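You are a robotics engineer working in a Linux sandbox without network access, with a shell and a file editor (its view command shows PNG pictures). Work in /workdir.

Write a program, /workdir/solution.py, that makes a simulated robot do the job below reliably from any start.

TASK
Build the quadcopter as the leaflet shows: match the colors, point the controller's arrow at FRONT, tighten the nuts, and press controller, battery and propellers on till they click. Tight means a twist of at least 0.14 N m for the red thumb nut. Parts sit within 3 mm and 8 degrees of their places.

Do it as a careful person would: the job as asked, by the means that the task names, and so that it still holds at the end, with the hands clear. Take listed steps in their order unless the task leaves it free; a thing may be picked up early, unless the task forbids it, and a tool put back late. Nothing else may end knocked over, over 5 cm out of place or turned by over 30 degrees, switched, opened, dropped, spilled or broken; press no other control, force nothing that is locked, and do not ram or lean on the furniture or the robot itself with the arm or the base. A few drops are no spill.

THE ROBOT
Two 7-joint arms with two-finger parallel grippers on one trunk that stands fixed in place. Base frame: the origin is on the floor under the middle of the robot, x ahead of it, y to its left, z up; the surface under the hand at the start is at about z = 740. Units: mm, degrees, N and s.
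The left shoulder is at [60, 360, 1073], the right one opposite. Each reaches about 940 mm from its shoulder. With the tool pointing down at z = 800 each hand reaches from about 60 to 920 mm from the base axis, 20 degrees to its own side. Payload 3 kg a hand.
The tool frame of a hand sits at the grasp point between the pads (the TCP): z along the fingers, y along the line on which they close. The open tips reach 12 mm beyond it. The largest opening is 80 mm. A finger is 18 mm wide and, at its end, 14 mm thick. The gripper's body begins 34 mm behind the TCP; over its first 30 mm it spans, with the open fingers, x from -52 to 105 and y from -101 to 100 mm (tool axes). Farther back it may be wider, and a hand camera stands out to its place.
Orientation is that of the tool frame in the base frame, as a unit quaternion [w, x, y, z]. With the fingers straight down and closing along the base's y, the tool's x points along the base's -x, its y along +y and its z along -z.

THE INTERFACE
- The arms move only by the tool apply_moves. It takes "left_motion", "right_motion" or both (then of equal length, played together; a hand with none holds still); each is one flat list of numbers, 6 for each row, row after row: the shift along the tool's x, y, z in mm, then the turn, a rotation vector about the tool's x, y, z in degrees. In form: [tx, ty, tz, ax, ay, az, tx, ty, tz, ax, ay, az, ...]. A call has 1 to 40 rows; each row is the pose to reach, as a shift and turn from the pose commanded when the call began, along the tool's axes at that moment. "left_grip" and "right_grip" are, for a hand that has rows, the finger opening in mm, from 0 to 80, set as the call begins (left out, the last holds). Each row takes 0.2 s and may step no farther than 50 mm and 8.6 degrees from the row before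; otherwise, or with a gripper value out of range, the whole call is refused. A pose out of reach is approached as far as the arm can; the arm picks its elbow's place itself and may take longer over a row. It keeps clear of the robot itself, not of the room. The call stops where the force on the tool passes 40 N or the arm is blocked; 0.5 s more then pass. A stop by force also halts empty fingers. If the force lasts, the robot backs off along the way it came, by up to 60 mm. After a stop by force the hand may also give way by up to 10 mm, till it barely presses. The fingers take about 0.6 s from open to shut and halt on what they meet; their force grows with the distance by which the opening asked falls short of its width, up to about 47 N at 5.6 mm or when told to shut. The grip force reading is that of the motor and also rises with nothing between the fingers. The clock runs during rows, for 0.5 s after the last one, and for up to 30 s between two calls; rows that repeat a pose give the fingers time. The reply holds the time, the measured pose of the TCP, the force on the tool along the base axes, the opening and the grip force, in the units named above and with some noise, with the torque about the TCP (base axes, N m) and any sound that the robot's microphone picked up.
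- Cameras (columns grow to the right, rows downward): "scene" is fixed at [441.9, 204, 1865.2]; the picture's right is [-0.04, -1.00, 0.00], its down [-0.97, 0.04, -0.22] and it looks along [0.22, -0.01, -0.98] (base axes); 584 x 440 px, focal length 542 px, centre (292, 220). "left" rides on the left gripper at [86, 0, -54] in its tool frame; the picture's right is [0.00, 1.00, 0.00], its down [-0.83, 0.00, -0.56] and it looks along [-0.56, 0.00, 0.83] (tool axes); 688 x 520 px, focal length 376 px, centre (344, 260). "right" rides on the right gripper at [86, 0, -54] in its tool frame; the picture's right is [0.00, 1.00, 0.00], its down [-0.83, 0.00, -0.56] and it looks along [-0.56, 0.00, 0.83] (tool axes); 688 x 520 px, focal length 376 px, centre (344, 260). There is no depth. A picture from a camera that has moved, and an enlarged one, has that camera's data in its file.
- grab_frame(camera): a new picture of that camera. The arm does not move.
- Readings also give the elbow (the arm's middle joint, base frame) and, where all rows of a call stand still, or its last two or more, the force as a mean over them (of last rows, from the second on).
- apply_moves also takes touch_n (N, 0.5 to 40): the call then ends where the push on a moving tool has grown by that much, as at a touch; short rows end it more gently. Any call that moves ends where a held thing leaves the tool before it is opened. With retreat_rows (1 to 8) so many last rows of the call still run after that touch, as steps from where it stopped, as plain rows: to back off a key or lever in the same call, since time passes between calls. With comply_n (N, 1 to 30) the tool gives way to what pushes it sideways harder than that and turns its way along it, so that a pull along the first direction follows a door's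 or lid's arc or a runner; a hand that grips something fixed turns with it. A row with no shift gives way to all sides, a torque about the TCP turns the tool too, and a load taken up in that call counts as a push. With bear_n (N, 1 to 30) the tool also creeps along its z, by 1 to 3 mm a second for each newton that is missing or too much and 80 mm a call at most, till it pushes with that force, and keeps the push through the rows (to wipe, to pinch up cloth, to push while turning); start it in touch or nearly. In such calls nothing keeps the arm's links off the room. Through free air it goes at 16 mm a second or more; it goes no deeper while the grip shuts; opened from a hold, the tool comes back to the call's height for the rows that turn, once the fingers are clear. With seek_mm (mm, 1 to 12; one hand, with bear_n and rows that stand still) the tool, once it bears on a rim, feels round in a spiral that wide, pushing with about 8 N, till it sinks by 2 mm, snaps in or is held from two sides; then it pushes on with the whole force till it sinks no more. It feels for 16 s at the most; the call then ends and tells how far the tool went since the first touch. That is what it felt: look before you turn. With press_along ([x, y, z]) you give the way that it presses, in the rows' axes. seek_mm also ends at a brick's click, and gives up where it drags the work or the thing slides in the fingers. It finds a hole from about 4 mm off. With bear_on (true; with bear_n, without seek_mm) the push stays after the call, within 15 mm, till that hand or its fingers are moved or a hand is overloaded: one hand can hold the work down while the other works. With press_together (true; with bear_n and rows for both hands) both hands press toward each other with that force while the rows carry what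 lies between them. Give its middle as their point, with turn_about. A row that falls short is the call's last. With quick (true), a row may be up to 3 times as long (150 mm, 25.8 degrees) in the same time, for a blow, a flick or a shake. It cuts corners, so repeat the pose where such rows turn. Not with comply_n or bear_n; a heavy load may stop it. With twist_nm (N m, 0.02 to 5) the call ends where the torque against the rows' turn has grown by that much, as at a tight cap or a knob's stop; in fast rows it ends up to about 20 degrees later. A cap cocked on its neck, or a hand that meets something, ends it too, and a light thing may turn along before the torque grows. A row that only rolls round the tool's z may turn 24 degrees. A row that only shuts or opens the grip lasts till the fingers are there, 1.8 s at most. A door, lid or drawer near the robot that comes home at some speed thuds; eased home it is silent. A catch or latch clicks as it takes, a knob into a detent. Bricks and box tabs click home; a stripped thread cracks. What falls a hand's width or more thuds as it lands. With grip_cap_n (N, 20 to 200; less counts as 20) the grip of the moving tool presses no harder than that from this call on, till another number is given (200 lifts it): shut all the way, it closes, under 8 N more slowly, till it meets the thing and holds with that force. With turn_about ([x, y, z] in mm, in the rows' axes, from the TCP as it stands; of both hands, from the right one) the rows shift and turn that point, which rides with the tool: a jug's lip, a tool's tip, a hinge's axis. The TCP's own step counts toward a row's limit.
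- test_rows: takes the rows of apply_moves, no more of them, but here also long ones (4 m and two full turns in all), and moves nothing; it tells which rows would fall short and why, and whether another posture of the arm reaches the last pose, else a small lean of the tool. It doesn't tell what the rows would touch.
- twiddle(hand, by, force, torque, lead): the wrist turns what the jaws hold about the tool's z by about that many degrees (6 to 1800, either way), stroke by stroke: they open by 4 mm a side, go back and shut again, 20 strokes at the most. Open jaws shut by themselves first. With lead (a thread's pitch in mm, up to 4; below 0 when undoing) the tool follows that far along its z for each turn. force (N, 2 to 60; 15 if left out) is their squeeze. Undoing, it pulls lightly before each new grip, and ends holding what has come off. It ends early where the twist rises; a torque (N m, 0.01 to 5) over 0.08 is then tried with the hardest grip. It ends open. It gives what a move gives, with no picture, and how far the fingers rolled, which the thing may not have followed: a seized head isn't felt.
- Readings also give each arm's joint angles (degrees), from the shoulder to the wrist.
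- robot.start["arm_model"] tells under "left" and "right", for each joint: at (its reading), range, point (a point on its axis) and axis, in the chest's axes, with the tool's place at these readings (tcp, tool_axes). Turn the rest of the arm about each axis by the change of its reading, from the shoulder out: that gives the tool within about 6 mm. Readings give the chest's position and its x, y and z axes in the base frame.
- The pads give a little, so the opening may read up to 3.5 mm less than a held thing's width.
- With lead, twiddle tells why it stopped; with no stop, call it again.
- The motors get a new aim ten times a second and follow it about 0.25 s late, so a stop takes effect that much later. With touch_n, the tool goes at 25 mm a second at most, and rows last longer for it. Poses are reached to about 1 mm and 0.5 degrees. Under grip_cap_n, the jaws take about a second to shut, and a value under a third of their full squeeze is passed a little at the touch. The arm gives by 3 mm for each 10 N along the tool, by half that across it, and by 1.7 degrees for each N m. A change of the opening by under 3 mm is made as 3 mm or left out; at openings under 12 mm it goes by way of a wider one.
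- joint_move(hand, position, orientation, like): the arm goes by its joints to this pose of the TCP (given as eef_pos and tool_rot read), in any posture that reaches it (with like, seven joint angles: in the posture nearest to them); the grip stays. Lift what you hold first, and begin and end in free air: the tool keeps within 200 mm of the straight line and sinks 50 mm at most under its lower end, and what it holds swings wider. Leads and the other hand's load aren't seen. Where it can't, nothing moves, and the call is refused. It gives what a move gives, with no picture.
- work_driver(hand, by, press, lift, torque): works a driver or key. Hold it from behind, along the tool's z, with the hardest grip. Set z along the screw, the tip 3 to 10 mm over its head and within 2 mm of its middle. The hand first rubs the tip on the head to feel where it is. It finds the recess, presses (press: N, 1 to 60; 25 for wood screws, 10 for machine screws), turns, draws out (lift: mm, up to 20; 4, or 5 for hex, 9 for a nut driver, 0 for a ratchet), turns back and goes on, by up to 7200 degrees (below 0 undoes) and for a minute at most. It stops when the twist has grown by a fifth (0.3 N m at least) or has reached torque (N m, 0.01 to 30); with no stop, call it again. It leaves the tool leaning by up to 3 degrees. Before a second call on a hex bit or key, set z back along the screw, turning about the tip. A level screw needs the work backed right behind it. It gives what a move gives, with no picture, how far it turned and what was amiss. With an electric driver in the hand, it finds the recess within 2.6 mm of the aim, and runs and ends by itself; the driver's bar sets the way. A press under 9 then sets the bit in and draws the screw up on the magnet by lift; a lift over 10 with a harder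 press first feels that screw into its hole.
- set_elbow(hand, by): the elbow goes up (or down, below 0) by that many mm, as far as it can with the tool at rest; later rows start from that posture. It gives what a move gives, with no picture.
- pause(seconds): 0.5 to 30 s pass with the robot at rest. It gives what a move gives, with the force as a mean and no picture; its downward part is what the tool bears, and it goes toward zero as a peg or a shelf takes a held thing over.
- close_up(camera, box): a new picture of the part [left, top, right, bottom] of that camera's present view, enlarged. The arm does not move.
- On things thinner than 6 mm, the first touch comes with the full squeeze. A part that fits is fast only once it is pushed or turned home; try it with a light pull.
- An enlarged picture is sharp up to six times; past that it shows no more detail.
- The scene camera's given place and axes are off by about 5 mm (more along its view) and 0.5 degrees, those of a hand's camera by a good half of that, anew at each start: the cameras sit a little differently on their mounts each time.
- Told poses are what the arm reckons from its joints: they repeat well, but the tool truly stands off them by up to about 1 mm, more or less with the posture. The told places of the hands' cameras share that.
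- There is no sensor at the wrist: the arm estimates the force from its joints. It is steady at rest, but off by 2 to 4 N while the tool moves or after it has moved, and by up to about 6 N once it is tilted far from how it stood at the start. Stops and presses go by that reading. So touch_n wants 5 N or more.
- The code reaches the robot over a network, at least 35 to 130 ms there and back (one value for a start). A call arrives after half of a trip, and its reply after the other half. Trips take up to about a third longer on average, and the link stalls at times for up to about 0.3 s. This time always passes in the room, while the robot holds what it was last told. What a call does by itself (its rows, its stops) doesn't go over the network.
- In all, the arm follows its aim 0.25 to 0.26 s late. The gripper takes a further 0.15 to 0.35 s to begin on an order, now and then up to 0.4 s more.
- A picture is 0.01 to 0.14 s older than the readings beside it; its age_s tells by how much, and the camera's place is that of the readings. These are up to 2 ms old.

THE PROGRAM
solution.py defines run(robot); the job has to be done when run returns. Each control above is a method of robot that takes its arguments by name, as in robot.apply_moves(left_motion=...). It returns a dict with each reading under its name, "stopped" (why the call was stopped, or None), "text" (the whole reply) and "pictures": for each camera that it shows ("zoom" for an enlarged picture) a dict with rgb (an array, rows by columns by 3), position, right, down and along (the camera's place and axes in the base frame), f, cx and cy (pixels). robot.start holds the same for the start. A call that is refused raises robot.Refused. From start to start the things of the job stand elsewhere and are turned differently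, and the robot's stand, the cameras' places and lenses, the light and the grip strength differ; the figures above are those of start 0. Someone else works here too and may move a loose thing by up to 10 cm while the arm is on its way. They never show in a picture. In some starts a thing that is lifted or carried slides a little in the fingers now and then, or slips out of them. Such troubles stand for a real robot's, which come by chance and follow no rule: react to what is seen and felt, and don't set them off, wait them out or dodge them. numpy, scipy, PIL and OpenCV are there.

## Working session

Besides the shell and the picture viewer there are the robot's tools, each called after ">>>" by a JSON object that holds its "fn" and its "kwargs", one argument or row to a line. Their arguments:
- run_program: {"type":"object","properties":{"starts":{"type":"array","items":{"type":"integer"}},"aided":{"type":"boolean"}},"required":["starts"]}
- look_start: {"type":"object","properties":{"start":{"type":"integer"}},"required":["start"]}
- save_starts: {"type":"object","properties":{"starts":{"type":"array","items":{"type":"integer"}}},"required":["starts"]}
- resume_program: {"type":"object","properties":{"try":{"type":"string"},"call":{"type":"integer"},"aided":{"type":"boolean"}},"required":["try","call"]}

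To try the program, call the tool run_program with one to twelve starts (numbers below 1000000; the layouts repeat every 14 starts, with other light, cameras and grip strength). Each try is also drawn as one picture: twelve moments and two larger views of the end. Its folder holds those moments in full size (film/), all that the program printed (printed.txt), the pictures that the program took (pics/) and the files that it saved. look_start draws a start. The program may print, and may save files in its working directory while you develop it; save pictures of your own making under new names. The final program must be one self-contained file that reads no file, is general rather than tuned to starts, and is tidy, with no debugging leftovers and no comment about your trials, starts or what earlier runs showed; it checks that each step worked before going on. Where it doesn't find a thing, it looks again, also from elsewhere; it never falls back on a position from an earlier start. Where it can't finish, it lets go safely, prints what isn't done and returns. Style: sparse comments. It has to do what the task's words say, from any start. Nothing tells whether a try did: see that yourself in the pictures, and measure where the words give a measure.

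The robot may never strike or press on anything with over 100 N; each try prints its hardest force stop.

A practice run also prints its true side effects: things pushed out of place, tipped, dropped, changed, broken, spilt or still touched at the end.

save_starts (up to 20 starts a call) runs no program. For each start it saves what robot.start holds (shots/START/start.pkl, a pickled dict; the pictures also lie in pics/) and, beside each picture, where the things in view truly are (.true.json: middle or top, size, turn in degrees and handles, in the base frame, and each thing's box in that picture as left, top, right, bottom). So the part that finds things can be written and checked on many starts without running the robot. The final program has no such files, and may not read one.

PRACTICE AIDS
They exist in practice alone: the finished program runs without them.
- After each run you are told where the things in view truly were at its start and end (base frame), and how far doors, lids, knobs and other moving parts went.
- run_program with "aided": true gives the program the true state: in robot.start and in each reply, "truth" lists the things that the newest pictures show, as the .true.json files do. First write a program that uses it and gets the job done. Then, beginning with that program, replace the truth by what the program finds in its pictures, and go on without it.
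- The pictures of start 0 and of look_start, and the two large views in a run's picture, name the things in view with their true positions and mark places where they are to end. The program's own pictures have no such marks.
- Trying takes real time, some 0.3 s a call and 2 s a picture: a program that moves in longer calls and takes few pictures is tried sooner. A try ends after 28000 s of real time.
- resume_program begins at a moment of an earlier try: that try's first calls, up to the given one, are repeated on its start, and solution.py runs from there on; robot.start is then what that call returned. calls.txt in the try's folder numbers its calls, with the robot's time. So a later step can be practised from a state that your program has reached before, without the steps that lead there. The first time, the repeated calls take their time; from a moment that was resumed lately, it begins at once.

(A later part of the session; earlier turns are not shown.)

```bash
cd /workdir && cat src/i_job.py
```

```text
HOVER = 55.0
IN_HAND = [2, 0.4, 1.5, 0.5, 2, 0.5]
PUSH_FITS = [CONTROLLER, BATTERY, *PROPELLERS.values()]
# Heights over its seat at which a part enters its guide, and up to which it may rest there before it is made fast.
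HEIGHTS = {**dict.fromkeys(ARMS.values(), (41, 0)), CONTROLLER: (7, 2.6), SPACER: (33, 0), DECK: (13, 0), NUT: (10, 6),
           BATTERY: (9, 3), **dict.fromkeys(PROPELLERS.values(), (9, 3))}


class Seat:
    """Where a kind of part belongs on the part in another seat."""

    def __init__(self, kind, under, offset, part=None):
        self.kind, self.under, self.offset, self.part, self.done = kind, under, offset, part, False

    @property
    def T(self):
        return self.under.part.T @ self.offset

    def nearest(self, T):
        """The part's pose in the seat that is turned least from T."""
        if self.kind.period < 90:
            return self.T @ flat(yaw=heading((inverse(self.T) @ T)[:, 0]))
        return min(HANDLING[self.kind].alike(self.T), key=lambda S: angle(S, T))

    def offset_of(self, part):
        """How far the part's middle is from where it belongs."""
        return part.middle - apply(self.nearest(part.T), part.shape.middle)


def leaflet(plate):
    """The seats, step by step."""
    base = Seat(PLATE, None, None, plate)
    colours = [plate.shape.patches[a // 90 % 2] for a in CORNERS]
    arms = [Seat(ARMS[c], base, arm_seat(a)) for a, c in zip(CORNERS, colours)]
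    return [arms, [Seat(CONTROLLER, base, flat(z=32))], [Seat(SPACER, base, flat(*around(POST, a), 32)) for a in CORNERS],
            [Seat(DECK, base, flat(z=52))], [Seat(NUT, base, flat(*around(POST, a), 55)) for a in CORNERS],
            [Seat(BATTERY, base, flat(z=55))], [Seat(PROPELLERS[c], arm, flat(z=50)) for arm, c in zip(arms, colours)]]


class Job(Bench):
    def __init__(self, robot):
        super().__init__(robot)
        self.steps, self.shunned, self.stale, self.plate_moves = [], [], True, 0

    def hover(self, plan):
        grasp = plan.start @ plan.grip
        plan.hand.plan = plan
        self.make_room(plan.hand, grasp[:3, 3])
        plan.way = way_out(grasp, plan.width, plan.part, self.relief(plan.part))
        self.travel(plan.hand, shifted(grasp, HOVER * plan.way), 80, [grasp])

    def grasp(self, plan):
        hand, grasp = plan.hand, plan.part.T @ plan.grip
        hand.move(shifted(grasp, (HOVER - 10) * plan.way), grip=plan.width + 2 * SLACK, step=8)
        if hand.feel(grasp, -plan.way, 2.5) > 2.5:
            raise Trouble(f"the fingers met something on their way to the {plan.part.kind.name}")
        hand.grip(0)
        note('  grip', hand.width, plan.width, untwist(inverse(grasp) @ hand.T).round(1))
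        if not -4.5 < hand.width - plan.width < 2 + 3 * (plan.part in self.built):
            raise Trouble(f"the {plan.part.kind.name} is not in the fingers as it should be")

    def relocate(self, part, views):
        """Finds a loose part again in near views, also if it has been moved."""
        if refine(part, views, self.near(part), self.table) < SURE[part.kind is SPACER]:
            known = [body for body in self.frame + self.loose if body is not part]
            for body in Finder(views, self.table, known).find(part.kind, 1):
                if body.quality > part.quality + 0.1:
                    part.T, part.shape, part.quality, part.examined = body.T, body.shape, body.quality, False
        if part.kind is CONTROLLER:
            part.T = best_turn(part, views, self.near(part), self.table).T
        show('pick', views, [part], self.near(part))
        if part.quality < LIKELY[part.kind is SPACER] - 0.05:
            raise Trouble(f"the {part.kind.name} is not where it was")

    def pick(self, plan):
        """Takes the part up, unless it lies otherwise than the plan has it."""
        hand, part = plan.hand, plan.part
        self.hover(plan)
        part.T = plan.start
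        self.relocate(part, [hand.look()])
        if part.kind.period < 90:
            part.T = part.T @ flat(yaw=heading((inverse(part.T) @ plan.start)[:, 0]))
        note('  pick', part.kind.name, round(part.quality, 2), untwist(inverse(plan.start) @ part.T).round(1))
        if distance(part.T @ plan.grip, plan.start @ plan.grip) > 5 or angle(part.T, plan.start) > 8:
            return False
        self.grasp(plan)
        slip = untwist(inverse(hand.T) @ part.T @ plan.grip) * [1, 0, 1, 0, 1, 0]  # the pads square the rest
        hand.load, hand.hold = part, twist(slip) @ inverse(plan.grip)
        hand.move(shifted(hand.T, 22 * rising(hand.T)), step=8)
        if not self.holds(hand):
            raise Trouble(f"the {part.kind.name} has shifted in the fingers")
        return True

    def holds(self, hand):
        """Looks how the load sits in the fingers; whether that is much as it should."""
        part, views = hand.load, [hand.look()]
        quality = settle(part, views, hand.T @ pose(6 * Z), IN_HAND, self.near(part))
        note('  holds', round(quality, 2), untwist(inverse(hand.hold) @ inverse(hand.T) @ part.T).round(1))
        show('holds', views, [part], self.near(part))
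        if quality > 0.4:
            hand.hold = inverse(hand.T) @ part.T
        part.T = hand.T @ hand.hold
        return quality > 0.25

    def release(self, hand, part=None):
        part, hand.load = hand.load or part, None
        way = way_out(hand.T, round(hand.width), part, self.relief(part)) if part else rising(hand.T)
        hand.grip(hand.width + 2 * SLACK + 1)
        hand.back_off(HOVER * way)

    def put(self, hand, goal):
        """Sets the held part down."""
        part = hand.load
        self.make_room(hand, goal[:3, 3])
        self.bring(hand, goal, 22)
        if self.holds(hand):
            hand.move(shifted(goal, 14 * Z) @ inverse(hand.hold), step=10)
        tool = goal @ inverse(hand.hold)
        left = hand.feel(shifted(tool, -Z), -Z, 3, 5)
        note('  put', round(left, 1), hand.force, round(tilt(goal)))
        self.release(hand)
        part.quality, part.examined = 0.0, False

    def pair(self, hand, seat):
        """Views of a seat from the working hand and from the watching one."""
        return [hand.look(), hand.other.look(0.6 * seat.T[:3, 3] + 0.4 * self.plate.T[:3, 3] + 35 * Z, 160)]

    def sight(self, hand, views):
        """Finds the frame, and how the part sits in the fingers."""
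        part, before = hand.load, hand.hold
        if self.register(views, part, hand.T @ pose(6 * Z), IN_HAND) < 0.35:
            raise Trouble(f"the {part.kind.name} has shifted in the fingers")
        hand.hold = inverse(hand.T) @ part.T
        note('  hold', untwist(inverse(before) @ hand.hold).round(1))

    def insert(self, hand, seat):
        part, (entry, rest) = hand.load, HEIGHTS[seat.kind]

        def aim(height):
            return shifted(seat.nearest(part.T), height * Z) @ inverse(hand.hold)

        self.watch(hand.other)
        self.bring(hand, hand.plan.goal, entry + 22)
        self.sight(hand, [hand.look()])
        for _ in range(7):
            self.travel(hand, aim(entry + 9))
            self.sight(hand, self.pair(hand, seat))
            if distance(aim(entry + 9), hand.T) > 3.5 or angle(aim(0), hand.T) > 2.5:
                continue
            hand.heard = ""
            for height in (5.5, 2):
                hand.move(aim(entry + height))
            if hand.feel(aim(max(entry - 4, rest - 2.5)), -Z, 1.5, 6) < 3 and entry - 4 > rest:
                hand.feel(aim(rest - 2.5), -Z, 4)
            note('  in', untwist(inverse(seat.nearest(part.T)) @ part.T).round(2), hand.force)
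            if seat.offset_of(part)[2] < rest + 1.6:
                return
            hand.back_off((entry + 9 - seat.offset_of(part)[2]) * Z)
        raise Trouble(f"the {part.kind.name} does not go in")

    def click(self, hand, seat):
        """Presses the held part home; if the grip won't do, with the fingertips."""
        part = hand.load
        for force in (15, 30):
            if not hand.clicked:
                hand.press(force)
                note('  press', force, seat.offset_of(part).round(2), hand.force, hand.heard)
        self.release(hand)
        for _ in range(2):
            if not hand.clicked:
                self.register([hand.look()])
                top = pose(seat.T[:3, 3] + (part.shape.corners[:, 2].max() + 12) * Z, hand.T[:3, :3])
                hand.move(shifted(top, 20 * Z), grip=0, step=8)
                hand.feel(top, -Z, 5)
                hand.shove()
                note('  shove', (hand.T - top)[:3, 3].round(1), hand.force, hand.heard)
                hand.back_off(HOVER * Z)
                hand.grip(60)

    def mount(self, hand, seat):
        part, rest = hand.load, HEIGHTS[seat.kind][1] * (seat.kind is NUT)
        self.insert(hand, seat)
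        if part.kind in PUSH_FITS:
            self.click(hand, seat)
        else:
            self.release(hand)
        part.T = shifted(seat.nearest(part.T), rest * Z)
        quality = self.register(self.pair(hand, seat), part, pose(part.middle), [1, 1, 1.5, 1, 1, 1.5])
        off, turned = np.linalg.norm(seat.offset_of(part) - rest * Z), angle(seat.nearest(part.T), part.T)
        note('  check', round(quality, 2), seat.offset_of(part).round(1), round(turned, 1))
        seen = quality > 0.35 and off < 2.5 and turned < 6
        if not (hand.clicked if part.kind in PUSH_FITS else seen):
            raise Trouble(f"the {part.kind.name} is not seated")
        self.loose.remove(part)
        self.built.append(part)
        part.T = shifted(seat.nearest(part.T), rest * Z)
        seat.part, seat.done = part, part.kind is not NUT

    def is_clear(self, seat, part):
        """Whether no other loose part lies where this one is to go."""
        return self.relief(part, *self.frame).gaps(seat.T[None], seat.kind.shape.cloud, 2)[0][0] > -1.5

    def carry(self, seats):
        """Brings one part to an empty seat, or to where it can be taken better."""
        parts = [part for part in self.loose if any(seat.kind is part.kind for seat in seats)]
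        for part in parts:
            if part.quality < SURE[part.kind is SPACER] and not part.examined:
                return self.examine(part.kind, part.middle, part)
        if not parts:
            raise Trouble(f"no {seats[0].kind.name} was found")
        for staged in (False, True):
            plans = []
            for part in parts:
                goals = [seat.T for seat in seats if seat.kind is part.kind and self.is_clear(seat, part)]
                if goals:
                    plans.append(plan_carry(part, goals, self.hands, self.relief(part), self.shunned, staged))
            plan = min(plans, key=lambda plan: plan.cost, default=None)
            if plan and plan.cost < 4:
                break
        if not plan or np.isinf(plan.cost):
            raise Trouble(f"no way was found to take the {parts[0].kind.name}")
        note('plan', plan.part.kind.name, plan.hand.name, round(plan.cost, 1), plan.final, plan.part.middle.round(), round(tilt(plan.start)), plan.width, 'tilts', round(180 - tilt(plan.start @ plan.grip)), round(180 - tilt(plan.goal @ plan.grip)))
        if not self.pick(plan):
            return
        if plan.final:
            self.mount(plan.hand, min(seats, key=lambda seat: distance(seat.T, plan.goal)))
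        else:
            self.put(plan.hand, plan.goal)

    def move_plate(self):
        """Takes the plate to a better place to build, if there is one."""
        arms = [body for body in self.loose if body.kind in ARMS.values()]
        places, cost = building_sites(self.plate, self.hands, self.relief(self.plate), self.relief(self.plate, *arms))
        note('site', cost[0].round(1), cost.min().round(1), places[cost.argmin()][:2, 3])
        if cost[0] <= cost.min() + 0.5 + 3 * self.plate_moves or self.plate_moves > 2:
            return False
        goals = [places[cost.argmin()] @ flat(yaw=a) for a in range(0, 360, 90)]
        plan = plan_carry(self.plate, goals, self.hands, self.relief(self.plate), self.shunned, False)
        if np.isfinite(plan.cost) and self.pick(plan):
            self.put(plan.hand, plan.goal)
            self.plate_moves += 1
        return np.isfinite(plan.cost)

    def nut_height(self, hand, seat):
        nut = seat.part
        if self.register([hand.look(), hand.other.look()], nut, nut.T, [0.3, 0.3, 2.5, 1, 1, 0]) < 0.3:
            self.built.remove(nut)
            seat.part = None
            raise Trouble("a nut is not on its post")
        note('  nut', seat.offset_of(nut).round(1))
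        return seat.offset_of(nut)[2]

    def screw(self, hand, seat):
        """Turns a nut stroke by stroke till it resists so much that the pads slip on it."""
        start, stroke = spinning(hand, seat.T)
        self.travel(hand, shifted(start, HOVER * Z), 80, [start @ flat(yaw=a) for a in np.linspace(0, stroke, 6)])
        free = 360 * self.nut_height(hand, seat) - 650
        start = pose(seat.T[:3, 3] + 23 * Z, start[:3, :3])
        idle = hand.twist()
        hand.move(shifted(start, 30 * Z), grip=32)
        if hand.feel(start, -Z, 2.5) > 2.5:
            raise Trouble("the fingers met something on their way to a nut")
        for turned in range(0, 3600, stroke):
            tested = turned > free
            if tested:
                hand.grip(0)
                seat.done = hand.twist() - idle > 0.11
            hand.roll(hand.T, 30 if seat.done else stroke - 64 * tested, 0)
            note('  turn', turned, stroke, round(idle, 2), seat.done, hand.width, hand.force, hand.other.force)
            if abs(hand.width - 21) > 3:
                raise Trouble("a nut is not in the fingers as it should be")
            if seat.done:
                break
            hand.roll(start @ flat(yaw=stroke), -stroke, 32)
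        self.release(hand)
        seat.part.T = seat.nearest(seat.part.T)
        seat.done &= self.nut_height(hand, seat) < 1.5
        if not seat.done:
            raise Trouble("a nut has not come tight")

    def tighten(self, seats):
        """Tightens nuts while the other hand holds the frame by a motor."""
        arms = [seat.part for seat in self.steps[0]]
        plan, free = plan_brace([seat.T for seat in seats], arms, self.hands, [self.relief(arm) for arm in arms])
        if plan is None:
            raise Trouble("no way was found to hold the frame")
        note('brace', plan.hand.name, round(plan.cost, 1), free, (plan.start @ plan.grip)[:3, 2:].T.round(2))
        self.park(plan.hand.other)
        self.hover(plan)
        self.register([plan.hand.look()])
        self.grasp(plan)
        self.bracing = plan.hand
        for seat in itertools.compress(seats, free):
            self.screw(plan.hand.other, seat)
            note('CHECK', self)
        self.park(plan.hand.other)
        self.bracing = None
        self.release(plan.hand, plan.part)

    def advance(self):
        """Does the next thing that the leaflet asks for."""
        if self.stale:
            self.survey()
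            self.stale = False
        elif self.plate is None:
            raise Trouble("the belly plate was not found")
        elif not self.built and not self.plate.examined:
            self.examine(PLATE, self.plate.middle, self.plate)
        elif self.built or not self.move_plate():
            self.steps = self.steps if self.built else leaflet(self.plate)
            seats = next(seats for seats in self.steps if not all(seat.done for seat in seats))
            empty = [seat for seat in seats if seat.part is None]
            if empty:
                self.carry(empty)
            else:
                self.tighten([seat for seat in seats if not seat.done])

    def let_go(self):
        """Sets down what the hands hold and lifts them clear."""
        for hand in sorted(self.hands, key=lambda hand: hand is self.bracing):
            try:
                hand.rest()
                if hand.load and hand.width < hand.plan.width - 5:
                    hand.load = None
                if hand.load:
                    self.put(hand, hand.plan.start)
            except Trouble as trouble:
                print("Trouble:", trouble)
            with contextlib.suppress(Trouble):
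                if hand.load:
                    hand.feel(shifted(hand.T, -min(hand.T[2, 3] - self.table.z, 170) * Z), -Z, 0)
                if hand.load or hand.T[2, 3] < 900:
                    self.release(hand)
            hand.load = None
        self.bracing = None

    def undone(self):
        if not self.steps:
            return ["everything"]
        return [seat.kind.name for seats in self.steps for seat in seats if not seat.done]

    def build(self):
        troubles = 0
        for _ in range(150):
            left = self.undone()
            if not left or troubles > 6:
                break
            try:
                self.advance()
            except Trouble as trouble:
                print("Trouble:", trouble)
                note('TROUBLE', trouble)
                self.shunned += [hand.plan for hand in self.hands if hand.plan]
                self.let_go()
                self.stale, troubles = True, troubles + 1
            troubles *= len(self.undone()) == len(left)
            for hand in self.hands:
                hand.plan = None
            note('CHECK', self)


def run(robot):
    job = Job(robot)
    try:
        job.build()
    finally:
        job.let_go()
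        for hand in job.hands:
            with contextlib.suppress(Trouble):
                job.park(hand)
        print("Not done: " + ", ".join(job.undone()) if job.undone() else "The quadcopter is built.")
```

```bash
cd /workdir && cat src/g_plan.py; cat x/dev.py x/full.py x/all.py res.py
```

```text
SLACK = 5.0


class Relief:
    """The height of the table and of all that stands on it, widened by several margins."""

    def __init__(self, table, bodies):
        self.table = table
        ground = np.kron(table.heights, np.ones((2, 2))).astype(np.float32)
        self.last = np.subtract(ground.shape, 1)
        drawn = np.zeros_like(ground)
        solids = [apply(body.T, corners) for body in bodies + table.boards for corners in body.shape.points]
        for P in sorted(solids, key=lambda P: P[:, 2].max()):
            cv2.fillConvexPoly(drawn, cv2.convexHull(self.cell(P)[:, ::-1].copy()), P[:, 2].max())
        disc = functools.partial(cv2.getStructuringElement, cv2.MORPH_ELLIPSE)
        self.maps = {mm: cv2.dilate(np.maximum(ground, drawn), disc((2 * int(mm / 1.5) + 1,) * 2)) for mm in (2, 5, 9)}

    def cell(self, P):
        return np.clip((P[..., :2] - Table.ORIGIN) * (2 / Table.CELL) + 0.5, 0, self.last).astype(np.int32)

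    def gaps(self, poses, points, *margins):
        """For each margin and pose, the least height of the points over the relief."""
        found = []
        for some in np.array_split(poses, len(poses) // 100 + 1):
            P = points @ some[:, :3, :3].transpose(0, 2, 1) + some[:, None, :3, 3]
            i = self.cell(P) @ np.int32([self.last[1] + 1, 1])
            found.append([(P[..., 2] - self.maps[margin].ravel()[i]).min(1) for margin in margins])
        return np.hstack(found)

    def bears(self, shape, T):
        """Whether a part can rest there, on one level and apart from other things."""
        P = apply(T, shape.cloud[::3])
        low = P[P[:, 2] < P[:, 2].min() + 4]
        level = np.abs(self.table.floor(low, -5) - P[:, 2].min()).max() < 3 and self.table.depth(low).min() > 12
        return level and self.gaps(T[None], shape.cloud[::3], 9)[0][0] > -1.5

    def spots(self, count):
        """Free, level places within easy reach."""
        P = np.dstack([self.table.xy, self.maps[2][::2, ::2]])
        free = (np.abs(P[..., 2] - self.table.floor(P, -3)) < 1.5) & (self.table.inset > 0)
        room = ndimage.distance_transform_edt(free) * Table.CELL
        far = np.hypot(P[..., 0] - 60, np.abs(P[..., 1]) - 360)
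        merit = np.minimum(room, 80) - 0.4 * np.maximum(far - 690, 0) - 100 * (room < 22)
        for _ in range(count):
            best = P[np.unravel_index(merit.argmax(), merit.shape)]
            merit[np.linalg.norm(P - best, axis=2) < 75] = -np.inf
            yield best


def box_points(boxes, step):
    found = []
    for box in boxes:
        ends = np.reshape(box, (3, 2))
        P = grid(*(np.linspace(a, b, int(np.ceil((b - a) / step)) + 1) for a, b in ends))
        found.append(P[(P[..., None] == ends).any((1, 2))])
    return np.concatenate(found)


def jaw_boxes(width, slack=SLACK):
    """The space that the fingers sweep as they close on that width."""
    shut, wide = gripper_boxes(width)[:6], gripper_boxes(width + 2 * slack)[:6]
    return np.where(np.arange(6) % 2, np.maximum(shut, wide), np.minimum(shut, wide))


@functools.lru_cache(maxsize=None)
def jaw_points(width):
    return box_points(jaw_boxes(width), 7)


PALM_POINTS = np.r_[box_points(gripper_boxes(0)[6:-1], 17), box_points([gripper_boxes(0)[-1], (-60, 60, -60, 60, -290, -170)], 40)]


def way_out(T, width, part, relief):
    """The direction along which the open fingers get away from a part with the most room."""
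    boxes = gripper_boxes(width + 2 * SLACK)

    def room(way):
        poses = np.array([shifted(T, s * way) for s in range(4, 50, 5)])
        P = np.concatenate([apply(inverse(S), part.cloud[::2]) for S in poses])[:, None]
        own = np.maximum(boxes[:, ::2] - P, P - boxes[:, 1::2]).max(2).min()
        return min(own, relief.gaps(poses, np.r_[jaw_points(width), PALM_POINTS], 2)[0].min(), 3)
    return max((unit(s * rising(T) - (1 - s) * T[:3, 2]) for s in (1, 0.5, 0)), key=room)


class Handling:
    """The ways to hold a kind of part, as tool poses in its frame, and to set it down.

    A pinch is a point, the closing axis, the width, the point's best depth between the pads, a cost and whether it
    serves for mounting. Stands are attitudes in which the part rests; from a lean it falls into the first of them.
    """

    def __init__(self, kind, pinches, stands=((0, 0),), leans=(), twins=(np.eye(4),)):
        self.kind, self.pinches, self.leans, self.twins = kind, pinches, leans, np.array(twins)
        self.stands = [turn(Y, pitch) @ turn(X, roll) for roll, pitch in stands]

    def grips(self):
        found = []
        for point, axis, width, best, cost, final in self.pinches:
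            boxes = np.r_[jaw_boxes(width + 1), gripper_boxes(width)[6:] + [-3, 3] * 3] + [-0.7, 0.7, 0, 0, 0, 0.7]
            first = across(0.001 * Y - Z, axis)
            for y, a, depth in itertools.product((axis, -axis), np.arange(0, 360, 7.5), {best - 3, best, min(best + 3, 10), 11}):
                z = turn(axis, a) @ first
                G = pose(point - depth * z, np.c_[np.cross(y, z), y, z])
                P = apply(inverse(G), self.kind.shape.cloud)[:, None]
                if not ((P > boxes[:, ::2]) & (P < boxes[:, 1::2])).all(2).any():
                    found.append((G, width, cost + 0.15 * abs(depth - best) + 0.5 * max(depth - 9, 0), final))
        return [np.array(column) for column in zip(*found)]

    def rate(self, poses, hands, relief, mounting=False):
        """For each hand and grip, the least cost of holding the part in one of these poses, and that pose."""
        G, width, _, final = self.grips
        poses = np.array(poses)
        down, level = -poses[:, 2, :3] @ G[:, :3, 2].T, np.abs(poses[:, 2, :3] @ G[:, :3, 1].T)
        p, g = np.nonzero((down > (0.8 if mounting else 0.2)) & (level < 0.4) & (final | (not mounting)))
        T = poses[p] @ G[g]
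        reach = np.array([np.minimum(hand.margin(T), hand.margin(T + 50 * np.outer(np.r_[Z, 0], [0, 0, 0, 1])))
                          for hand in hands])
        cost = np.where(reach > 0, 0.06 * np.maximum(15 - reach, 0), np.inf)
        cost += np.maximum(-40 - np.outer([hand.side for hand in hands], T[:, 1, 3]), 0) / 150
        cost += (between(T[:, :3, 2], -Z) / (14 if mounting else 45)) ** 2
        cost += 1.2 * mounting * (self.kind in ARMS.values()) * (G[g, 0, 0] > 0)  # the motor would block the camera
        for w in set(width):
            i = np.flatnonzero((width[g] == w) & np.isfinite(cost).any(0))
            tight, loose = relief.gaps(T[i], jaw_points(w), 2, 5)
            cost[:, i] += np.where(tight < 0.9, np.inf, 0.5 * np.maximum(2 - tight, 0) + 0.8 * (loose < 0.9))
            i = i[tight >= 0.9]
            tight, loose = relief.gaps(T[i], PALM_POINTS, 5, 9)
            cost[:, i] += np.where(tight < 3, np.inf, 0.1 * np.clip(12 - loose, 0, 12))
        table = np.full((len(hands), len(G), len(poses)), np.inf)
        table[:, g, p] = cost
        return table.min(2), poses[table.argmin(2)]

    def alike(self, T):
        return list(T @ self.twins)

    def stops(self, hands, relief):
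        """Places to set the part down on the way, rated for putting it there and for taking it again."""
        shape, found = self.kind.shape, []

        def resting(R, spot, above):
            return pose(np.r_[(spot - R @ shape.middle)[:2], spot[2] + above - (shape.corners @ R[2]).min()], R)

        for spot, (k, stand), yaw in itertools.product(relief.spots(7), enumerate(self.stands), range(0, 360, 30)):
            R = turn(Z, yaw) @ stand
            spun = len(self.twins) > 4 and k == 0
            if (yaw == 0 or not spun) and relief.bears(shape, resting(R, spot, 0)):
                take = put = self.rate(self.alike(resting(R, spot, 0)), hands, relief)
                for lean in self.leans * (k == 0):
                    tipped = [resting(R @ S[:3, :3] @ turn(axis, lean), spot, 1)
                              for S in self.twins if S[2, 2] > 0 for axis in (X, Y, -X, -Y)]
                    cost, T = self.rate(tipped, hands, relief)
                    cost += 0.5 + lean / max(self.leans)
                    put = np.minimum(cost, put[0]), np.where((cost < put[0])[..., None, None], T, put[1])
                found.append((put[0] + 1.0 * (k > 0), put[1], take[0]))
        return [np.array(column) for column in zip(*found)]


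SPINS = [flat(yaw=a) for a in range(0, 360, 15)]
HALVES = [np.eye(4), flat(yaw=180)]
ARM_PINCHES = ([((x, 0, 28), Y, 17.8, 4, cost, x > -50) for x, cost in [(-42, 0), (-30, 0.4), (-58, 0.6), (-78, 1.5)]]
               + [((x, 0, 28), Z, 7.8, 6, cost, False) for x, cost in [(-30, 0.2), (-45, 0.5), (-65, 1.2)]]
               + [((0, 0, 43), turn(Z, a) @ X, 27.6, 5, 0.3, False) for a in range(0, 180, 30)]
               + [((0, 0, 46), X, 27.6, 5, 0.9, False)]
               + [((0, 0, 8), turn(Z, a) @ X, 11.7, 7, 1, False) for a in range(0, 180, 30)])
HANDLING = {handling.kind: handling for handling in [
    Handling(PLATE, [((0, 0, 29), axis, 15.8, 9, 0, True) for axis in (X, Y)]),
    *(Handling(kind, ARM_PINCHES, [(0, -14.4), (97, -4), (-97, -4)]) for kind in ARMS.values()),
    Handling(CONTROLLER, [((0, 0, 7.5), axis, 39.4, 7, 0, True) for axis in (X, Y)] + [((0, 0, 6), Z, 11.8, 3, 0, False)],
             [(0, 0), (90, 0), (0, 90)], [25]),
    Handling(SPACER, [((0, 0, 15), Y, 12.9, 7, 0, True), ((0, 0, 10), Y, 12.9, 7, 0.4, True)], [(0, 0), (90, 0)], [9],
             SPINS + [S @ pose((0, 0, 19.9), turn(X, 180)) for S in SPINS]),
    Handling(DECK, [((0, 0, 8), Y, 40.6, 9, 0, True)], twins=HALVES),
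    Handling(NUT, [((0, 0, 15), Y, 21.5, 8, 0, True)], [(0, 0), (90, 0)], [15], SPINS),
    Handling(BATTERY, [((0, 0, 17), Y, 33.6, 6, 0, True), ((0, 0, 11.5), X, 69.5, 6, 1, False),
                       ((0, 0, 11.5), Z, 22.9, 3, 0, False)], [(0, 0), (90, 0)], [25], HALVES),
    *(Handling(kind, [((0, 0, 8), Y, 13.7, 7, 0, True), ((0, 0, 16.2), X, 13.7, 7, 1, False), ((0, 0, 8.5), Z, 16.8, 7, 1, False)],
               [(0, 0), (90, 0)], [15, 30], HALVES) for kind in PROPELLERS.values())]}


class Plan:
    """One carry: the hand takes the part, lying at start, by the grip and brings it to goal."""

    def __init__(self, part, start, hand, grip, width, goal, final, cost):
        self.part, self.start, self.hand, self.grip, self.width = part, start, hand, grip, width
        self.goal, self.final, self.cost, self.way = goal, final, cost, Z


def plan_carry(part, seats, hands, relief, shunned=(), staged=True):
    """The first carry of the best way to bring a part to one of the seats; the relief leaves the part out."""
    handling = HANDLING[part.kind]
    G, width, effort, _ = handling.grips
    take, start = handling.rate(handling.alike(part.T), hands, relief)
    for tried in shunned:
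        if tried.part.kind is part.kind and distance(tried.start, part.T) < 15:
            apart = np.linalg.norm((start[0] @ G - tried.start @ tried.grip)[:, :3] * [20, 20, 20, 1], axis=(1, 2))
            take[hands.index(tried.hand)] += 2.0 * (apart < 14)
    direct, seat = handling.rate([T for S in seats for T in handling.alike(S) if T[2, 2] > 0], hands, relief, True)
    onward, goal = direct, seat
    stops = handling.stops(hands, relief) if staged and np.isfinite(take).any() else []
    for _ in range(3 * bool(stops)):
        put, place, again = stops
        via = put + (again + effort + onward).min((1, 2))[:, None, None] + 3
        onward = np.minimum(direct, via.min(0))
        chosen = np.take_along_axis(place, via.argmin(0)[None, ..., None, None], 0)[0]
        goal = np.where((onward < direct)[..., None, None], chosen, seat)
    total = take + effort + onward
    h, g = np.unravel_index(total.argmin(), total.shape)
    return Plan(part, start[h, g], hands[h], G[g], width[g], goal[h, g], onward[h, g] == direct[h, g], total[h, g])


def building_sites(plate, hands, relief, bare):
    """Poses for the plate with their costs: room for the arms all round, in reach of both hands.

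    The relief holds all the other parts; bare leaves out the arms, which will be gone.
    """
    table, sites = relief.table, []
    arms = np.concatenate([apply(arm_seat(a), ARMS[BLUE].shape.corners[::3]) for a in CORNERS])
    motors = np.array([arm_seat(a)[:3, 3] for a in CORNERS])
    places = [plate.T] + [flat(x, y, table.z, a) for x, y, a in grid(np.arange(600, 800, 10), np.arange(-160, 161, 16), range(0, 90, 15))]
    places = np.array(places)
    feet = motors @ places[:, :3, :3].transpose(0, 2, 1) + places[:, None, :3, 3]
    far = np.array([np.linalg.norm((feet - hand.shoulder)[..., :2], axis=2) for hand in hands])
    cost = ((np.maximum(far - 770, 0) / 60) ** 2).sum((0, 2)) + (np.maximum(far.min(0) - 790, 0) / 10).sum(1)
    cost += np.maximum(30 - table.depth(feet).min(1), 0) / 8
    clear = np.minimum(bare.gaps(places, arms, 9)[0], relief.gaps(places, plate.shape.cloud[::9], 9)[0]) > -2
    roomy = bare.gaps(places, arms * [1.15, 1.15, 1], 9)[0] > -2
    cost += 1.0 * ~roomy + 0.7 * (relief.gaps(places, arms, 9)[0] < -2) + np.where(clear & (table.depth(feet).min(1) > 14), 0, np.inf)
    return places, cost


def arm_seat(corner):
    return flat(*around(MOTOR, corner), 0, corner)


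def spinning(hand, seat):
    """The pose over a nut's seat from which the hand can roll farthest, and how far."""
    poses = np.array([pose(seat[:3, 3] + 23 * Z, turn(Z, -a) @ DOWN) for a in range(0, 360, 6)])
    free = np.tile(hand.margin(poses) > 2, 2)
    runs = [np.append(free[i:i + 48], False).argmin() for i in range(len(poses))]
    return poses[np.argmax(runs)], 6 * (max(runs) - 1)


def plan_brace(seats, arms, hands, reliefs):
    """A grip on a motor that leaves the other hand free to spin over nuts, and which of the seats these are."""
    best = np.inf, None, None
    ranges = [np.array([spinning(hand.other, seat)[1] for seat in seats]) for hand in hands]
    for arm, relief in zip(arms, reliefs):
        handling = HANDLING[arm.kind]
        G, width, effort, _ = handling.grips
        cost = handling.rate([arm.T], hands, relief)[0] + effort
        for h, g in np.argwhere(np.isfinite(cost) & (width > 25)):
            P = apply(arm.T @ G[g], PALM_POINTS) - np.array(seats)[:, None, :3, 3]
            room = (np.linalg.norm(P[..., :2], axis=2) - np.where(P[..., 2] > 45, 107, 60)).min(1)
            free = (room > 12) & (ranges[h] > 120)
            if free.any():
                crossing = max(-hands[h].side * (P[free, :, 1].mean() - 60 * hands[h].side), 0) / 40
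                total = cost[h, g] + crossing + max(45 - room[free].min(), 0) / 8 - 1.5 * free.sum() - ranges[h][free].min() / 100
                best = min(best, (total, Plan(arm, arm.T, hands[h], G[g], width[g], arm.T, False, total), free), key=lambda b: b[0])
    return best[1:]
import pickle, time, os, io
np.set_printoptions(suppress=True, linewidth=200)
LOG = open('dev.txt', 'w')
STATE = dict(calls=0, t=0, n=0, t0=time.time(), hard=0)

class Done(Exception): pass

class Counting:
    def __init__(self, robot): self.__dict__['r'] = robot
    def __getattr__(self, k):
        v = getattr(self.r, k)
        if k in ('start', 'Refused'): return v
        def f(**a):
            out = v(**a)
            STATE['calls'] += 1
            STATE['t'] = out.get('time_s', STATE['t'])
            trace(k, a, out)
            return out
        return f

TRACE = open('trace.txt', 'w')
def trace(k, a, out):
    h = 'left' if 'left_motion' in a or a.get('hand') == 'left' else 'right'
    arg = {n: (f"{len(v)//6}rows" if n.endswith('motion') else v) for n, v in a.items()}
    line = f"{STATE['calls']} {STATE['t']:.1f} {k} {arg}"
    if h + '_eef_pos' in out and k != 'pause':
        w, *xyz = out[h + '_tool_rot']; lean, yaw = leaning(Rotation.from_quat([*xyz, w]).as_matrix())
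        line += f" -> {out[h+'_eef_pos']} yaw {yaw:.1f} lean {np.degrees(lean[:2]).round(1)} w {out[h+'_width']} F {out[h+'_force']} q {np.round(out[h+'_joint angles']).astype(int).tolist()} {out['stopped'] or ''}"
    print(line, file=TRACE, flush=True)

class Pk(pickle.Pickler):
    def persistent_id(self, o):
        if isinstance(o, Counting): return ('robot', 0)
        if isinstance(o, Kind) and o in KINDS: return ('kind', KINDS.index(o))
        if isinstance(o, type) and globals().get(o.__name__) is o and o.__module__ == Kind.__module__: return ('class', o.__name__)
        if isinstance(o, Shape):
            for i, k in enumerate(KINDS):
                if k.shape is o: return ('shape', i)
        if isinstance(o, dict) and 'text' in o: return ('reply', 0)

def load_state(path, robot):
    class U(pickle.Unpickler):
        def persistent_load(self, p):
            return dict(robot=lambda: robot, kind=lambda: KINDS[p[1]], shape=lambda: KINDS[p[1]].shape, reply=lambda: robot.start)[p[0]]() if p[0] != 'class' else globals()[p[1]]
    job = U(open(path, 'rb')).load()
    STATE['calls'] = int(path.split('ck')[-1][:-4])
    for h in job.hands: h.read(robot.start)
    for b in job.frame + job.loose: b.T = pose(b.T[:3, 3], Rotation.from_matrix(b.T[:3, :3]).as_matrix())
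    return job

def note(*a):
    if a[0] == 'CHECK':
        a[1].hands[0].rest()
        a[1].first_views = []
        with open(f"ck{STATE['calls']}.pkl", 'wb') as f: Pk(f).dump(a[1])
        if STATE.get('until') and STATE['until'](a[1]): raise Done()
        return
    if a[0] == 'SAID':
        x = [l for l in said(a[1]) if 'changed by as much' not in l and 'truth' not in l and 'stops so far' not in l]
        if not x: return
        a = ('   said', x)
    if a[0] == 'TEST':
        if 'every row is in reach' in a[1]: return
        a = ('   test', a[1][:5] + a[1][a[1].find('('):][:140].replace('(1 is at the shoulder)', ''))
    if a[0] == '   ' and not STATE.get('verbose'): return
    print(f"[{STATE['calls']} {STATE['t']:.0f}s {time.time()-STATE['t0']:.0f} c{time.process_time():.0f}]", *a, file=LOG, flush=True)

def show(tag, views, bodies, others):
    ims = []
    for v in views:
        im = np.clip(v.rgb * 0.95, 0, 255).astype(np.uint8)[..., ::-1].copy()
        for b in bodies:
            c = Contour(b, v, list(bodies) + list(others), 1)
            for u in c.uv if c.count else []:
                im[int(round(u[1])), int(round(u[0]))] = (255, 0, 255) if b is bodies[-1] else (0, 255, 255)
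        ims.append(cv2.copyMakeBorder(im, 0, 540 - im.shape[0], 0, 0, 0) if im.shape[0] < 540 else im[:540])
    cv2.imwrite(f"s{STATE['calls']:04d}_{tag}.jpg", np.hstack(ims), [cv2.IMWRITE_JPEG_QUALITY, 93])

def said(reply):
    usual = ('time_s', 'left_eef', 'left_tool', 'left_force', 'left_mean', 'left_wrist', 'left_width', 'left_grasp', 'left_joint', 'left_elbow', 'left joints', 'chest')
    return [l[:150] for l in reply['text'].replace('right', 'left').split('\n') if not l.startswith(usual)]
_run = run
def run(robot):
    import traceback, resource
    STATE['until'] = UNTIL
    try: _run(Counting(robot))
    except Done: pass
    except Exception: note(traceback.format_exc())
    note('END mem', resource.getrusage(resource.RUSAGE_SELF).ru_maxrss // 1024)
UNTIL = None
"""res.py RUN CALL [until expr on job] [extra.py]: builds solution.py to go on from a checkpoint"""
import sys, os
run, call = sys.argv[1], int(sys.argv[2]); until = sys.argv[3] if len(sys.argv) > 3 else 'False'
assert os.path.exists(f'{run}/ck{call}.pkl'), sorted(f for f in os.listdir(run) if f.startswith('ck'))
open('x/_res.py', 'w').write(f'''_Job = Job
def _make(robot):
    return load_state('/workdir/{run}/ck{call}.pkl', robot)
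_src = run
def _resumed(robot):
    job = _make(robot)
    STATE['first'] = STATE['calls']
    job.build()
    job.let_go()
    for hand in job.hands: job.park(hand)
    print('undone', job.undone())
run = _resumed
UNTIL = lambda job: {until}
''')
os.system('python3 build.py x/dev.py x/_res.py ' + ' '.join(sys.argv[4:]) + ' x/full.py')
```

```bash
cd /workdir && cat src/c_models.py src/b_shape.py
```

```text
POST, PIN, MOTOR = 45.0, 24.0, 115.0
CORNERS = (45, 135, 225, 315)


def around(radius, degrees):
    return radius * turn(Z, degrees)[:2, 0]


def plate_shape(front_left, front_right):
    """FRONT is along x."""
    s = Shape()
    s.patches = front_left, front_right
    s.prism(rounded(43.7, 43.7, 11.5), 19.8, 24, BLACK)
    for a in CORNERS:
        s.rod(*around(POST, a), 0, 19.8, 6.9, BLACK, rims=(0,))
        s.rod(*around(POST, a), 24, 63.5, 2.85, METAL, rims=(0,))
        s.rod(*around(POST, a), 63.5, 64.9, 2.85, METAL, 2, rims=(1,))
        s.rod(*around(PIN, a), 24, 29.8, 1.9, METAL)
        s.prism([(13.9, -12.1), (50, -12.1), (55.8, 0), (50, 12.1), (13.9, 12.1)], 24, 24,
                s.patches[a // 90 % 2], flat(yaw=a))
    s.box(-7.9, 7.9, -7.9, 7.9, 24, 32.2, BLACK)
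    s.box(-4.85, 4.85, -4.85, 4.85, 32.2, 38.3, GREY)
    s.prism([(24, -5.6), (32.3, 0), (24, 5.6)], 24, 24, WHITE)
    return s


def arm_shape(colour):
    """The motor's axis is z and the bar runs along -x."""
    s = Shape()
    s.box(-98.8, -13, -8.9, 8.9, 24.1, 31.9, colour)
    s.rod(0, 0, 0.3, 24.1, 5.85, colour, rims=(0,))
    s.rod(0, 0, 24.1, 31.9, 15.9, colour)
    s.rod(0, 0, 31.9, 34.6, 13.8, BLACK, rims=(0,))
    s.rod(0, 0, 34.6, 36.7, 13.8, METAL)
    s.rod(0, 0, 36.7, 48.3, 13.8, BLACK, rims=())
    s.rod(0, 0, 48.3, 49.9, 13.8, BLACK, 12.4)
    s.rod(0, 0, 49.9, 58, 2.45, METAL, rims=(0,))
    s.rod(0, 0, 58, 58.9, 2.45, METAL, 1.7, rims=(1,))
    for z in (24.05, 31.9):
        s.rod(POST - MOTOR, 0, z, z, 3.5, HOLE)
        s.rod(PIN - MOTOR, 0, z, z, 2.55, HOLE)
    return s


def controller_shape():
    """The arrow points along x."""
    s = Shape()
    s.box(-19.7, 19.7, -19.7, 19.7, 0.1, 11.9, GREEN)
    s.prism([(1.3, -13.1), (16.7, 0), (1.3, 13.1)], 11.9, 11.9, WHITE)
    s.box(-15.2, 1.3, -4.5, 4.5, 11.9, 11.9, WHITE)
    return s


def spacer_shape():
    s = Shape()
    s.rod(0, 0, 0.2, 19.7, 6.45, METAL)
    for z in (0.15, 19.7):
        s.rod(0, 0, z, z, 3.35, HOLE)
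    return s


def deck_shape():
    """The bay is long along x."""
    s = Shape()
    s.box(-41.8, 41.8, -41.8, 41.8, 0.1, 3, BLACK)
    for a in CORNERS:
        s.rod(*around(POST, a), 3, 3, 3.5, HOLE)
    for a in (0, 180):
        s.box(-38.2, 38.2, 17.4, 20.3, 3, 11.9, GREY, flat(yaw=a))
        s.box(35.3, 38.2, -17.4, 17.4, 3, 11.9, GREY, flat(yaw=a))
    return s


def nut_shape():
    s = Shape()
    s.rod(0, 0, 0.1, 8.5, 7.35, RED, rims=(0,))
    s.rod(0, 0, 8.5, 19.9, 10.75, RED)
    for z in (0.05, 19.9):
        s.rod(0, 0, z, z, 3.25, HOLE)
    return s


def battery_shape():
    s = Shape()
    s.box(-34.75, 34.75, -16.8, 16.8, 0.1, 23, YELLOW)
    return s


def propeller_shape(colour):
    """The blades lie along x."""
    s = Shape()
    s.rod(0, 0, 0.1, 13.3, 6.85, colour, rims=(0,))
    s.rod(0, 0, 13.3, 16.9, 6.85, colour, 4.9, rims=(1,))
    side = [(6.5, 2.8), (12, 4.2), (20, 5.9), (30, 6.3), (40, 5.5), (47, 3.8), (50.9, 1)]
    outline = [(x, -y) for x, y in side] + side[::-1]
    for a in (0, 180):
        s.prism(outline, -0.3, 0.3, colour, flat(0, 0, 4.2, a) @ pose(R=turn(X, -18 if colour == ORANGE else 18)))
    return s


def board_shape(rack):
    s = Shape()
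    s.prism(rounded(129.4, 129.4, 9), 0, 8, WOOD)
    for x, y in [(-70, 102 - 44 * i) if rack else (70, 87 - 58 * i) for i in range(4)]:
        s.rod(x, y, 8, 17, 2.7, WOOD, rims=())
    if rack:
        s.box(4.5, 15.5, -114.5, 114.5, 8, 32, WOOD)
    return s


class Kind:
    """A sort of part: its telling colour, how many there are, its ways to rest besides upright and the turn that leaves it alike."""

    def __init__(self, name, shape, colour, count, rests, period=360, wobble=6):
        self.name, self.shape, self.colour, self.count, self.period = name, shape, colour, count, period
        self.wobble, self.rests = wobble, [turn(Y, pitch) @ turn(X, roll) for roll, pitch in [(0, 0)] + rests]


COLOUR_NAMES = {BLUE: "blue", ORANGE: "orange"}
ARM_RESTS = [(0, -14), (97, -4), (-97, -4), (125, -10), (-125, -10), (70, -8), (-70, -8), (180, -15)]
PLATE = Kind("plate", plate_shape(BLUE, ORANGE), BLUE, 1, [])
ARMS = {c: Kind(f"{name} arm", arm_shape(c), c, 2, ARM_RESTS) for c, name in COLOUR_NAMES.items()}
CONTROLLER = Kind("controller", controller_shape(), GREEN, 1, [(9, 0), (90, 0), (-90, 0), (0, 90), (0, -90), (180, 0)])
SPACER = Kind("spacer", spacer_shape(), METAL, 4, [(90, 0)], 15, 1)
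DECK = Kind("deck", deck_shape(), METAL, 1, [(6, 0)], 180)
NUT = Kind("nut", nut_shape(), RED, 4, [(90, 0), (68, 0), (180, 0)], 15, 1)
BATTERY = Kind("battery", battery_shape(), YELLOW, 1, [(9, 0), (90, 0)], 180)
PROPELLERS = {c: Kind(f"{name} propeller", propeller_shape(c), c, 2, [(90, 0), (180, 7)], 180)
              for c, name in COLOUR_NAMES.items()}
KINDS = [PLATE, *ARMS.values(), CONTROLLER, BATTERY, NUT, *PROPELLERS.values(), DECK, SPACER]

FINGER_LINES = np.array([
    [8.45, 0, -4.59, 8.61, 8.36, -4.75], [-8.87, 0.12, -4.69, -8.89, 7.69, -4.89], [8.48, 9.42, 9.48, 8.55, 9.37, -4.25],
    [8.34, 14.26, 9.09, 8.56, 14.31, -4.27], [7.63, 0, 10.98, 7.67, 13.52, 11.24], [8.5, 7.96, -5.17, -8.5, 7.98, -5.14],
    [-9.29, 7.93, -5.06, -10.03, 13.42, -14.71], [8.65, 15.56, -5.07, 9.39, 20.44, -13.52],
    [-9.06, -0.06, 1.78, -9.06, 0.01, -4.06]]).reshape(-1, 2, 3)
NOMINAL_MOUNT = twist(np.array([86, 0, -54, -26.8, -26.8, 87.07]))


def finger_lines(width):
    """The fingers' edges that their own camera sees."""
    s = Shape()
    for side in (1, -1):
        for a, b in (FINGER_LINES + Y * width / 2) * (1, side, 1):
            s.line(a, b, 1.0)
    return s


def gripper_boxes(width):
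    """Boxes (x0, x1, y0, y1, z0, z1) round the gripper, in the tool frame; the first six are the fingers."""
    w = width / 2
    fingers = [(-9, 9, w, w + 14.5, -5, 12), (-10, 10, w + 7, w + 22, -16, -5), (-11, 11, w + 12, w + 28, -34, -16)]
    fingers += [(x0, x1, -y1, -y0, z0, z1) for x0, x1, y0, y1, z0, z1 in fingers]
    return np.array(fingers + [
        (-16, 16, -98, 98, -44, -34), (-23, 23, -103, 103, -100, -44), (-53, -28, -17, 17, -86, -44),
        (74, 105, -17, 17, -80, -48), (23, 80, -8, 8, -100, -64), (-46, 46, -46, 46, -200, -94)], float)


@functools.lru_cache(maxsize=None)
def gripper_shape(width):
    s = Shape()
    for box in gripper_boxes(width):
        s.box(*box, ROBOT, edges=False)
    return s


NONE, ORANGE, BLUE, RED, YELLOW, GREEN, WHITE, BLACK, GREY, METAL, HOLE, WOOD, TABLE, ROBOT = range(14)


class Shape:
    """A union of convex solids, with points sampled along its edges."""

    def __init__(self):
        self.solids, self.rods, self.lines, self.points = [], [], [], []

    def solid(self, corners, normals, offsets, colour):
        middle = (corners.min(0) + corners.max(0)) / 2
        radius = np.linalg.norm(corners - middle, axis=1).max()
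        self.solids.append((normals, offsets, colour, middle, radius))
        self.points.append(corners)

    def line(self, a, b, step=2.0):
        length = np.linalg.norm(b - a)
        n = max(1, int(round(length / step)))
        s = (np.arange(n)[:, None] + 0.5) / n
        self.lines.append(np.c_[a + s * (b - a), np.tile(unit(b - a), (n, 1))])

    def prism(self, outline, z0, z1, colour, at=np.eye(4), edges=True):
        """Outline counter-clockwise; z0 == z1 makes a painted mark."""
        outline = np.asarray(outline, float)
        painted = z0 == z1
        low, top = (apply(at, np.c_[outline, np.full(len(outline), z)]) for z in (z0, z1 + 0.02 * painted))
        up = at[:3, 2]
        sides = unit(np.cross(np.roll(low, -1, 0) - low, up))
        normals = np.r_[sides, [up, -up]]
        self.solid(np.r_[low, top], normals, (normals * np.r_[low, top[:1], low[:1]]).sum(1), colour)
        for i in range(len(outline) if edges else 0):
            self.line(top[i - 1], top[i])
            if not painted:
                self.line(low[i - 1], low[i])
                if sides[i - 1] @ sides[i] < 0.7:
                    self.line(low[i], top[i])

    def box(self, x0, x1, y0, y1, z0, z1, colour, at=np.eye(4), edges=True):
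        self.prism([(x0, y0), (x1, y0), (x1, y1), (x0, y1)], z0, z1, colour, at, edges)

    def rod(self, x, y, z0, z1, r0, colour, r1=None, rims=(0, 1)):
        """An upright cylinder or cone; z0 == z1 makes a painted disc."""
        r1 = r0 if r1 is None else r1
        ends = np.array([[x, y, z0], [x, y, z1 + 0.02 * (z0 == z1)]], float)
        out = circle(16)
        sides = unit(out + Z * (r0 - r1) / (ends[1, 2] - z0))
        low, top = ends[0] + out * r0 * 0.99, ends[1] + out * r1 * 0.99
        normals = np.r_[sides, [Z, -Z]]
        self.solid(np.r_[low, top], normals, (normals * np.r_[low, top[:1], low[:1]]).sum(1), colour)
        for i in rims if z1 > z0 else (1,):
            r = (r0, r1)[i]
            out = circle(int(np.clip(r * 3.5, 12, 40)))
            self.lines.append(np.c_[ends[i] + out * r, np.cross(Z, out)])
        if z1 - z0 > 1.5:
            self.rods.append((ends, r0, r1))

    def encloses(self, P, margin=0.0):
        return np.any([(P @ normals.T - offsets).max(1) < margin for normals, offsets, *_ in self.solids], axis=0)

    def skin(self):
        """Points spread evenly over the surface in random order, with their normals and colours."""
        rng, faces = np.random.default_rng(0), []
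        for corners, (normals, _, colour, *_) in zip(self.points, self.solids):
            low, top = np.split(corners, 2)
            for i in range(len(low)):
                j = (i + 1) % len(low)
                faces += [(low[i], low[j], top[j], normals[i], colour), (low[i], top[i], top[j], normals[i], colour),
                          (top[i], top[j], top.mean(0), normals[-2], colour),
                          (low[i], low[j], low.mean(0), normals[-1], colour)]
        a, b, c, normal, colour = map(np.array, zip(*faces))
        area = np.linalg.norm(np.cross(b - a, c - a), axis=1) / 2
        i = rng.choice(len(area), int(np.clip(area.sum() / 10, 400, 6000)), p=area / area.sum())
        mix = rng.dirichlet([1, 1, 1], len(i))
        P = a[i] * mix[:, :1] + b[i] * mix[:, 1:2] + c[i] * mix[:, 2:]
        open_air = ~self.encloses(P + 0.01 * normal[i])
        return P[open_air], normal[i][open_air], colour[i][open_air]

    def corners(self):
        return np.concatenate(self.points)

    def middle(self):
        return (self.corners.min(0) + self.corners.max(0)) / 2

    def balls(self):
        return np.array([solid[3] for solid in self.solids]).reshape(-1, 3), np.array([solid[4] for solid in self.solids])

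    def cloud(self):
        return np.concatenate([self.skin[0], self.corners] + [line[::2, :3] for line in self.lines])

    def edges(self, eye):
        """Points and tangents of the sharp edges and of the rods' outlines as seen from eye."""
        found = list(self.lines)
        for ends, r0, r1 in self.rods:
            d, height = eye - ends[0], ends[1, 2] - ends[0, 2]
            c = (r0 + (r1 - r0) * d[2] / height) / max(np.hypot(d[0], d[1]), 1e-6)
            if abs(c) < 0.95:
                n = max(2, int(round(height / 1.5)))
                s = (np.arange(n)[:, None] + 0.5) / n
                for a in np.arctan2(d[1], d[0]) + np.array([-1, 1]) * np.arccos(c):
                    out = np.array([np.cos(a), np.sin(a), 0])
                    low, top = ends[0] + out * r0, ends[1] + out * r1
                    found.append(np.c_[low + s * (top - low), np.tile(unit(top - low), (n, 1))])
        found = np.concatenate(found)
        return found[:, :3], found[:, 3:]


def cast(eye, rays, bodies):
    """Distance and colour of the first hit along each ray; bodies are (shape, pose) pairs."""
    depth, colour = np.full(len(rays), np.inf), np.zeros(len(rays), int)
    for shape, T in bodies:
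        o, d = (eye - T[:3, 3]) @ T[:3, :3], rays @ T[:3, :3]
        middles, radii = shape.balls
        near = ((middles - o) @ d.T) ** 2 > (((middles - o) ** 2).sum(1) - radii ** 2)[:, None]
        for k in np.flatnonzero(near.any(1)):
            normals, offsets, paint, *_ = shape.solids[k]
            i = np.flatnonzero(near[k])
            slope = normals @ d[i].T + 1e-12
            t = (offsets - normals @ o)[:, None] / slope
            enter, leave = np.where(slope < 0, t, -np.inf).max(0), np.where(slope < 0, np.inf, t).min(0)
            hit = (enter < leave) & (enter > 0) & (enter < depth[i])
            depth[i[hit]], colour[i[hit]] = enter[hit], paint
    return depth, colour


def rounded(half_x, half_y, radius, n=4):
    a = np.linspace(0, np.pi / 2, n + 1)
    return [(sx * (half_x - radius) + radius * np.cos(b), sy * (half_y - radius) + radius * np.sin(b))
            for k, (sx, sy) in enumerate([(1, 1), (-1, 1), (-1, -1), (1, -1)]) for b in a + k * np.pi / 2]
```

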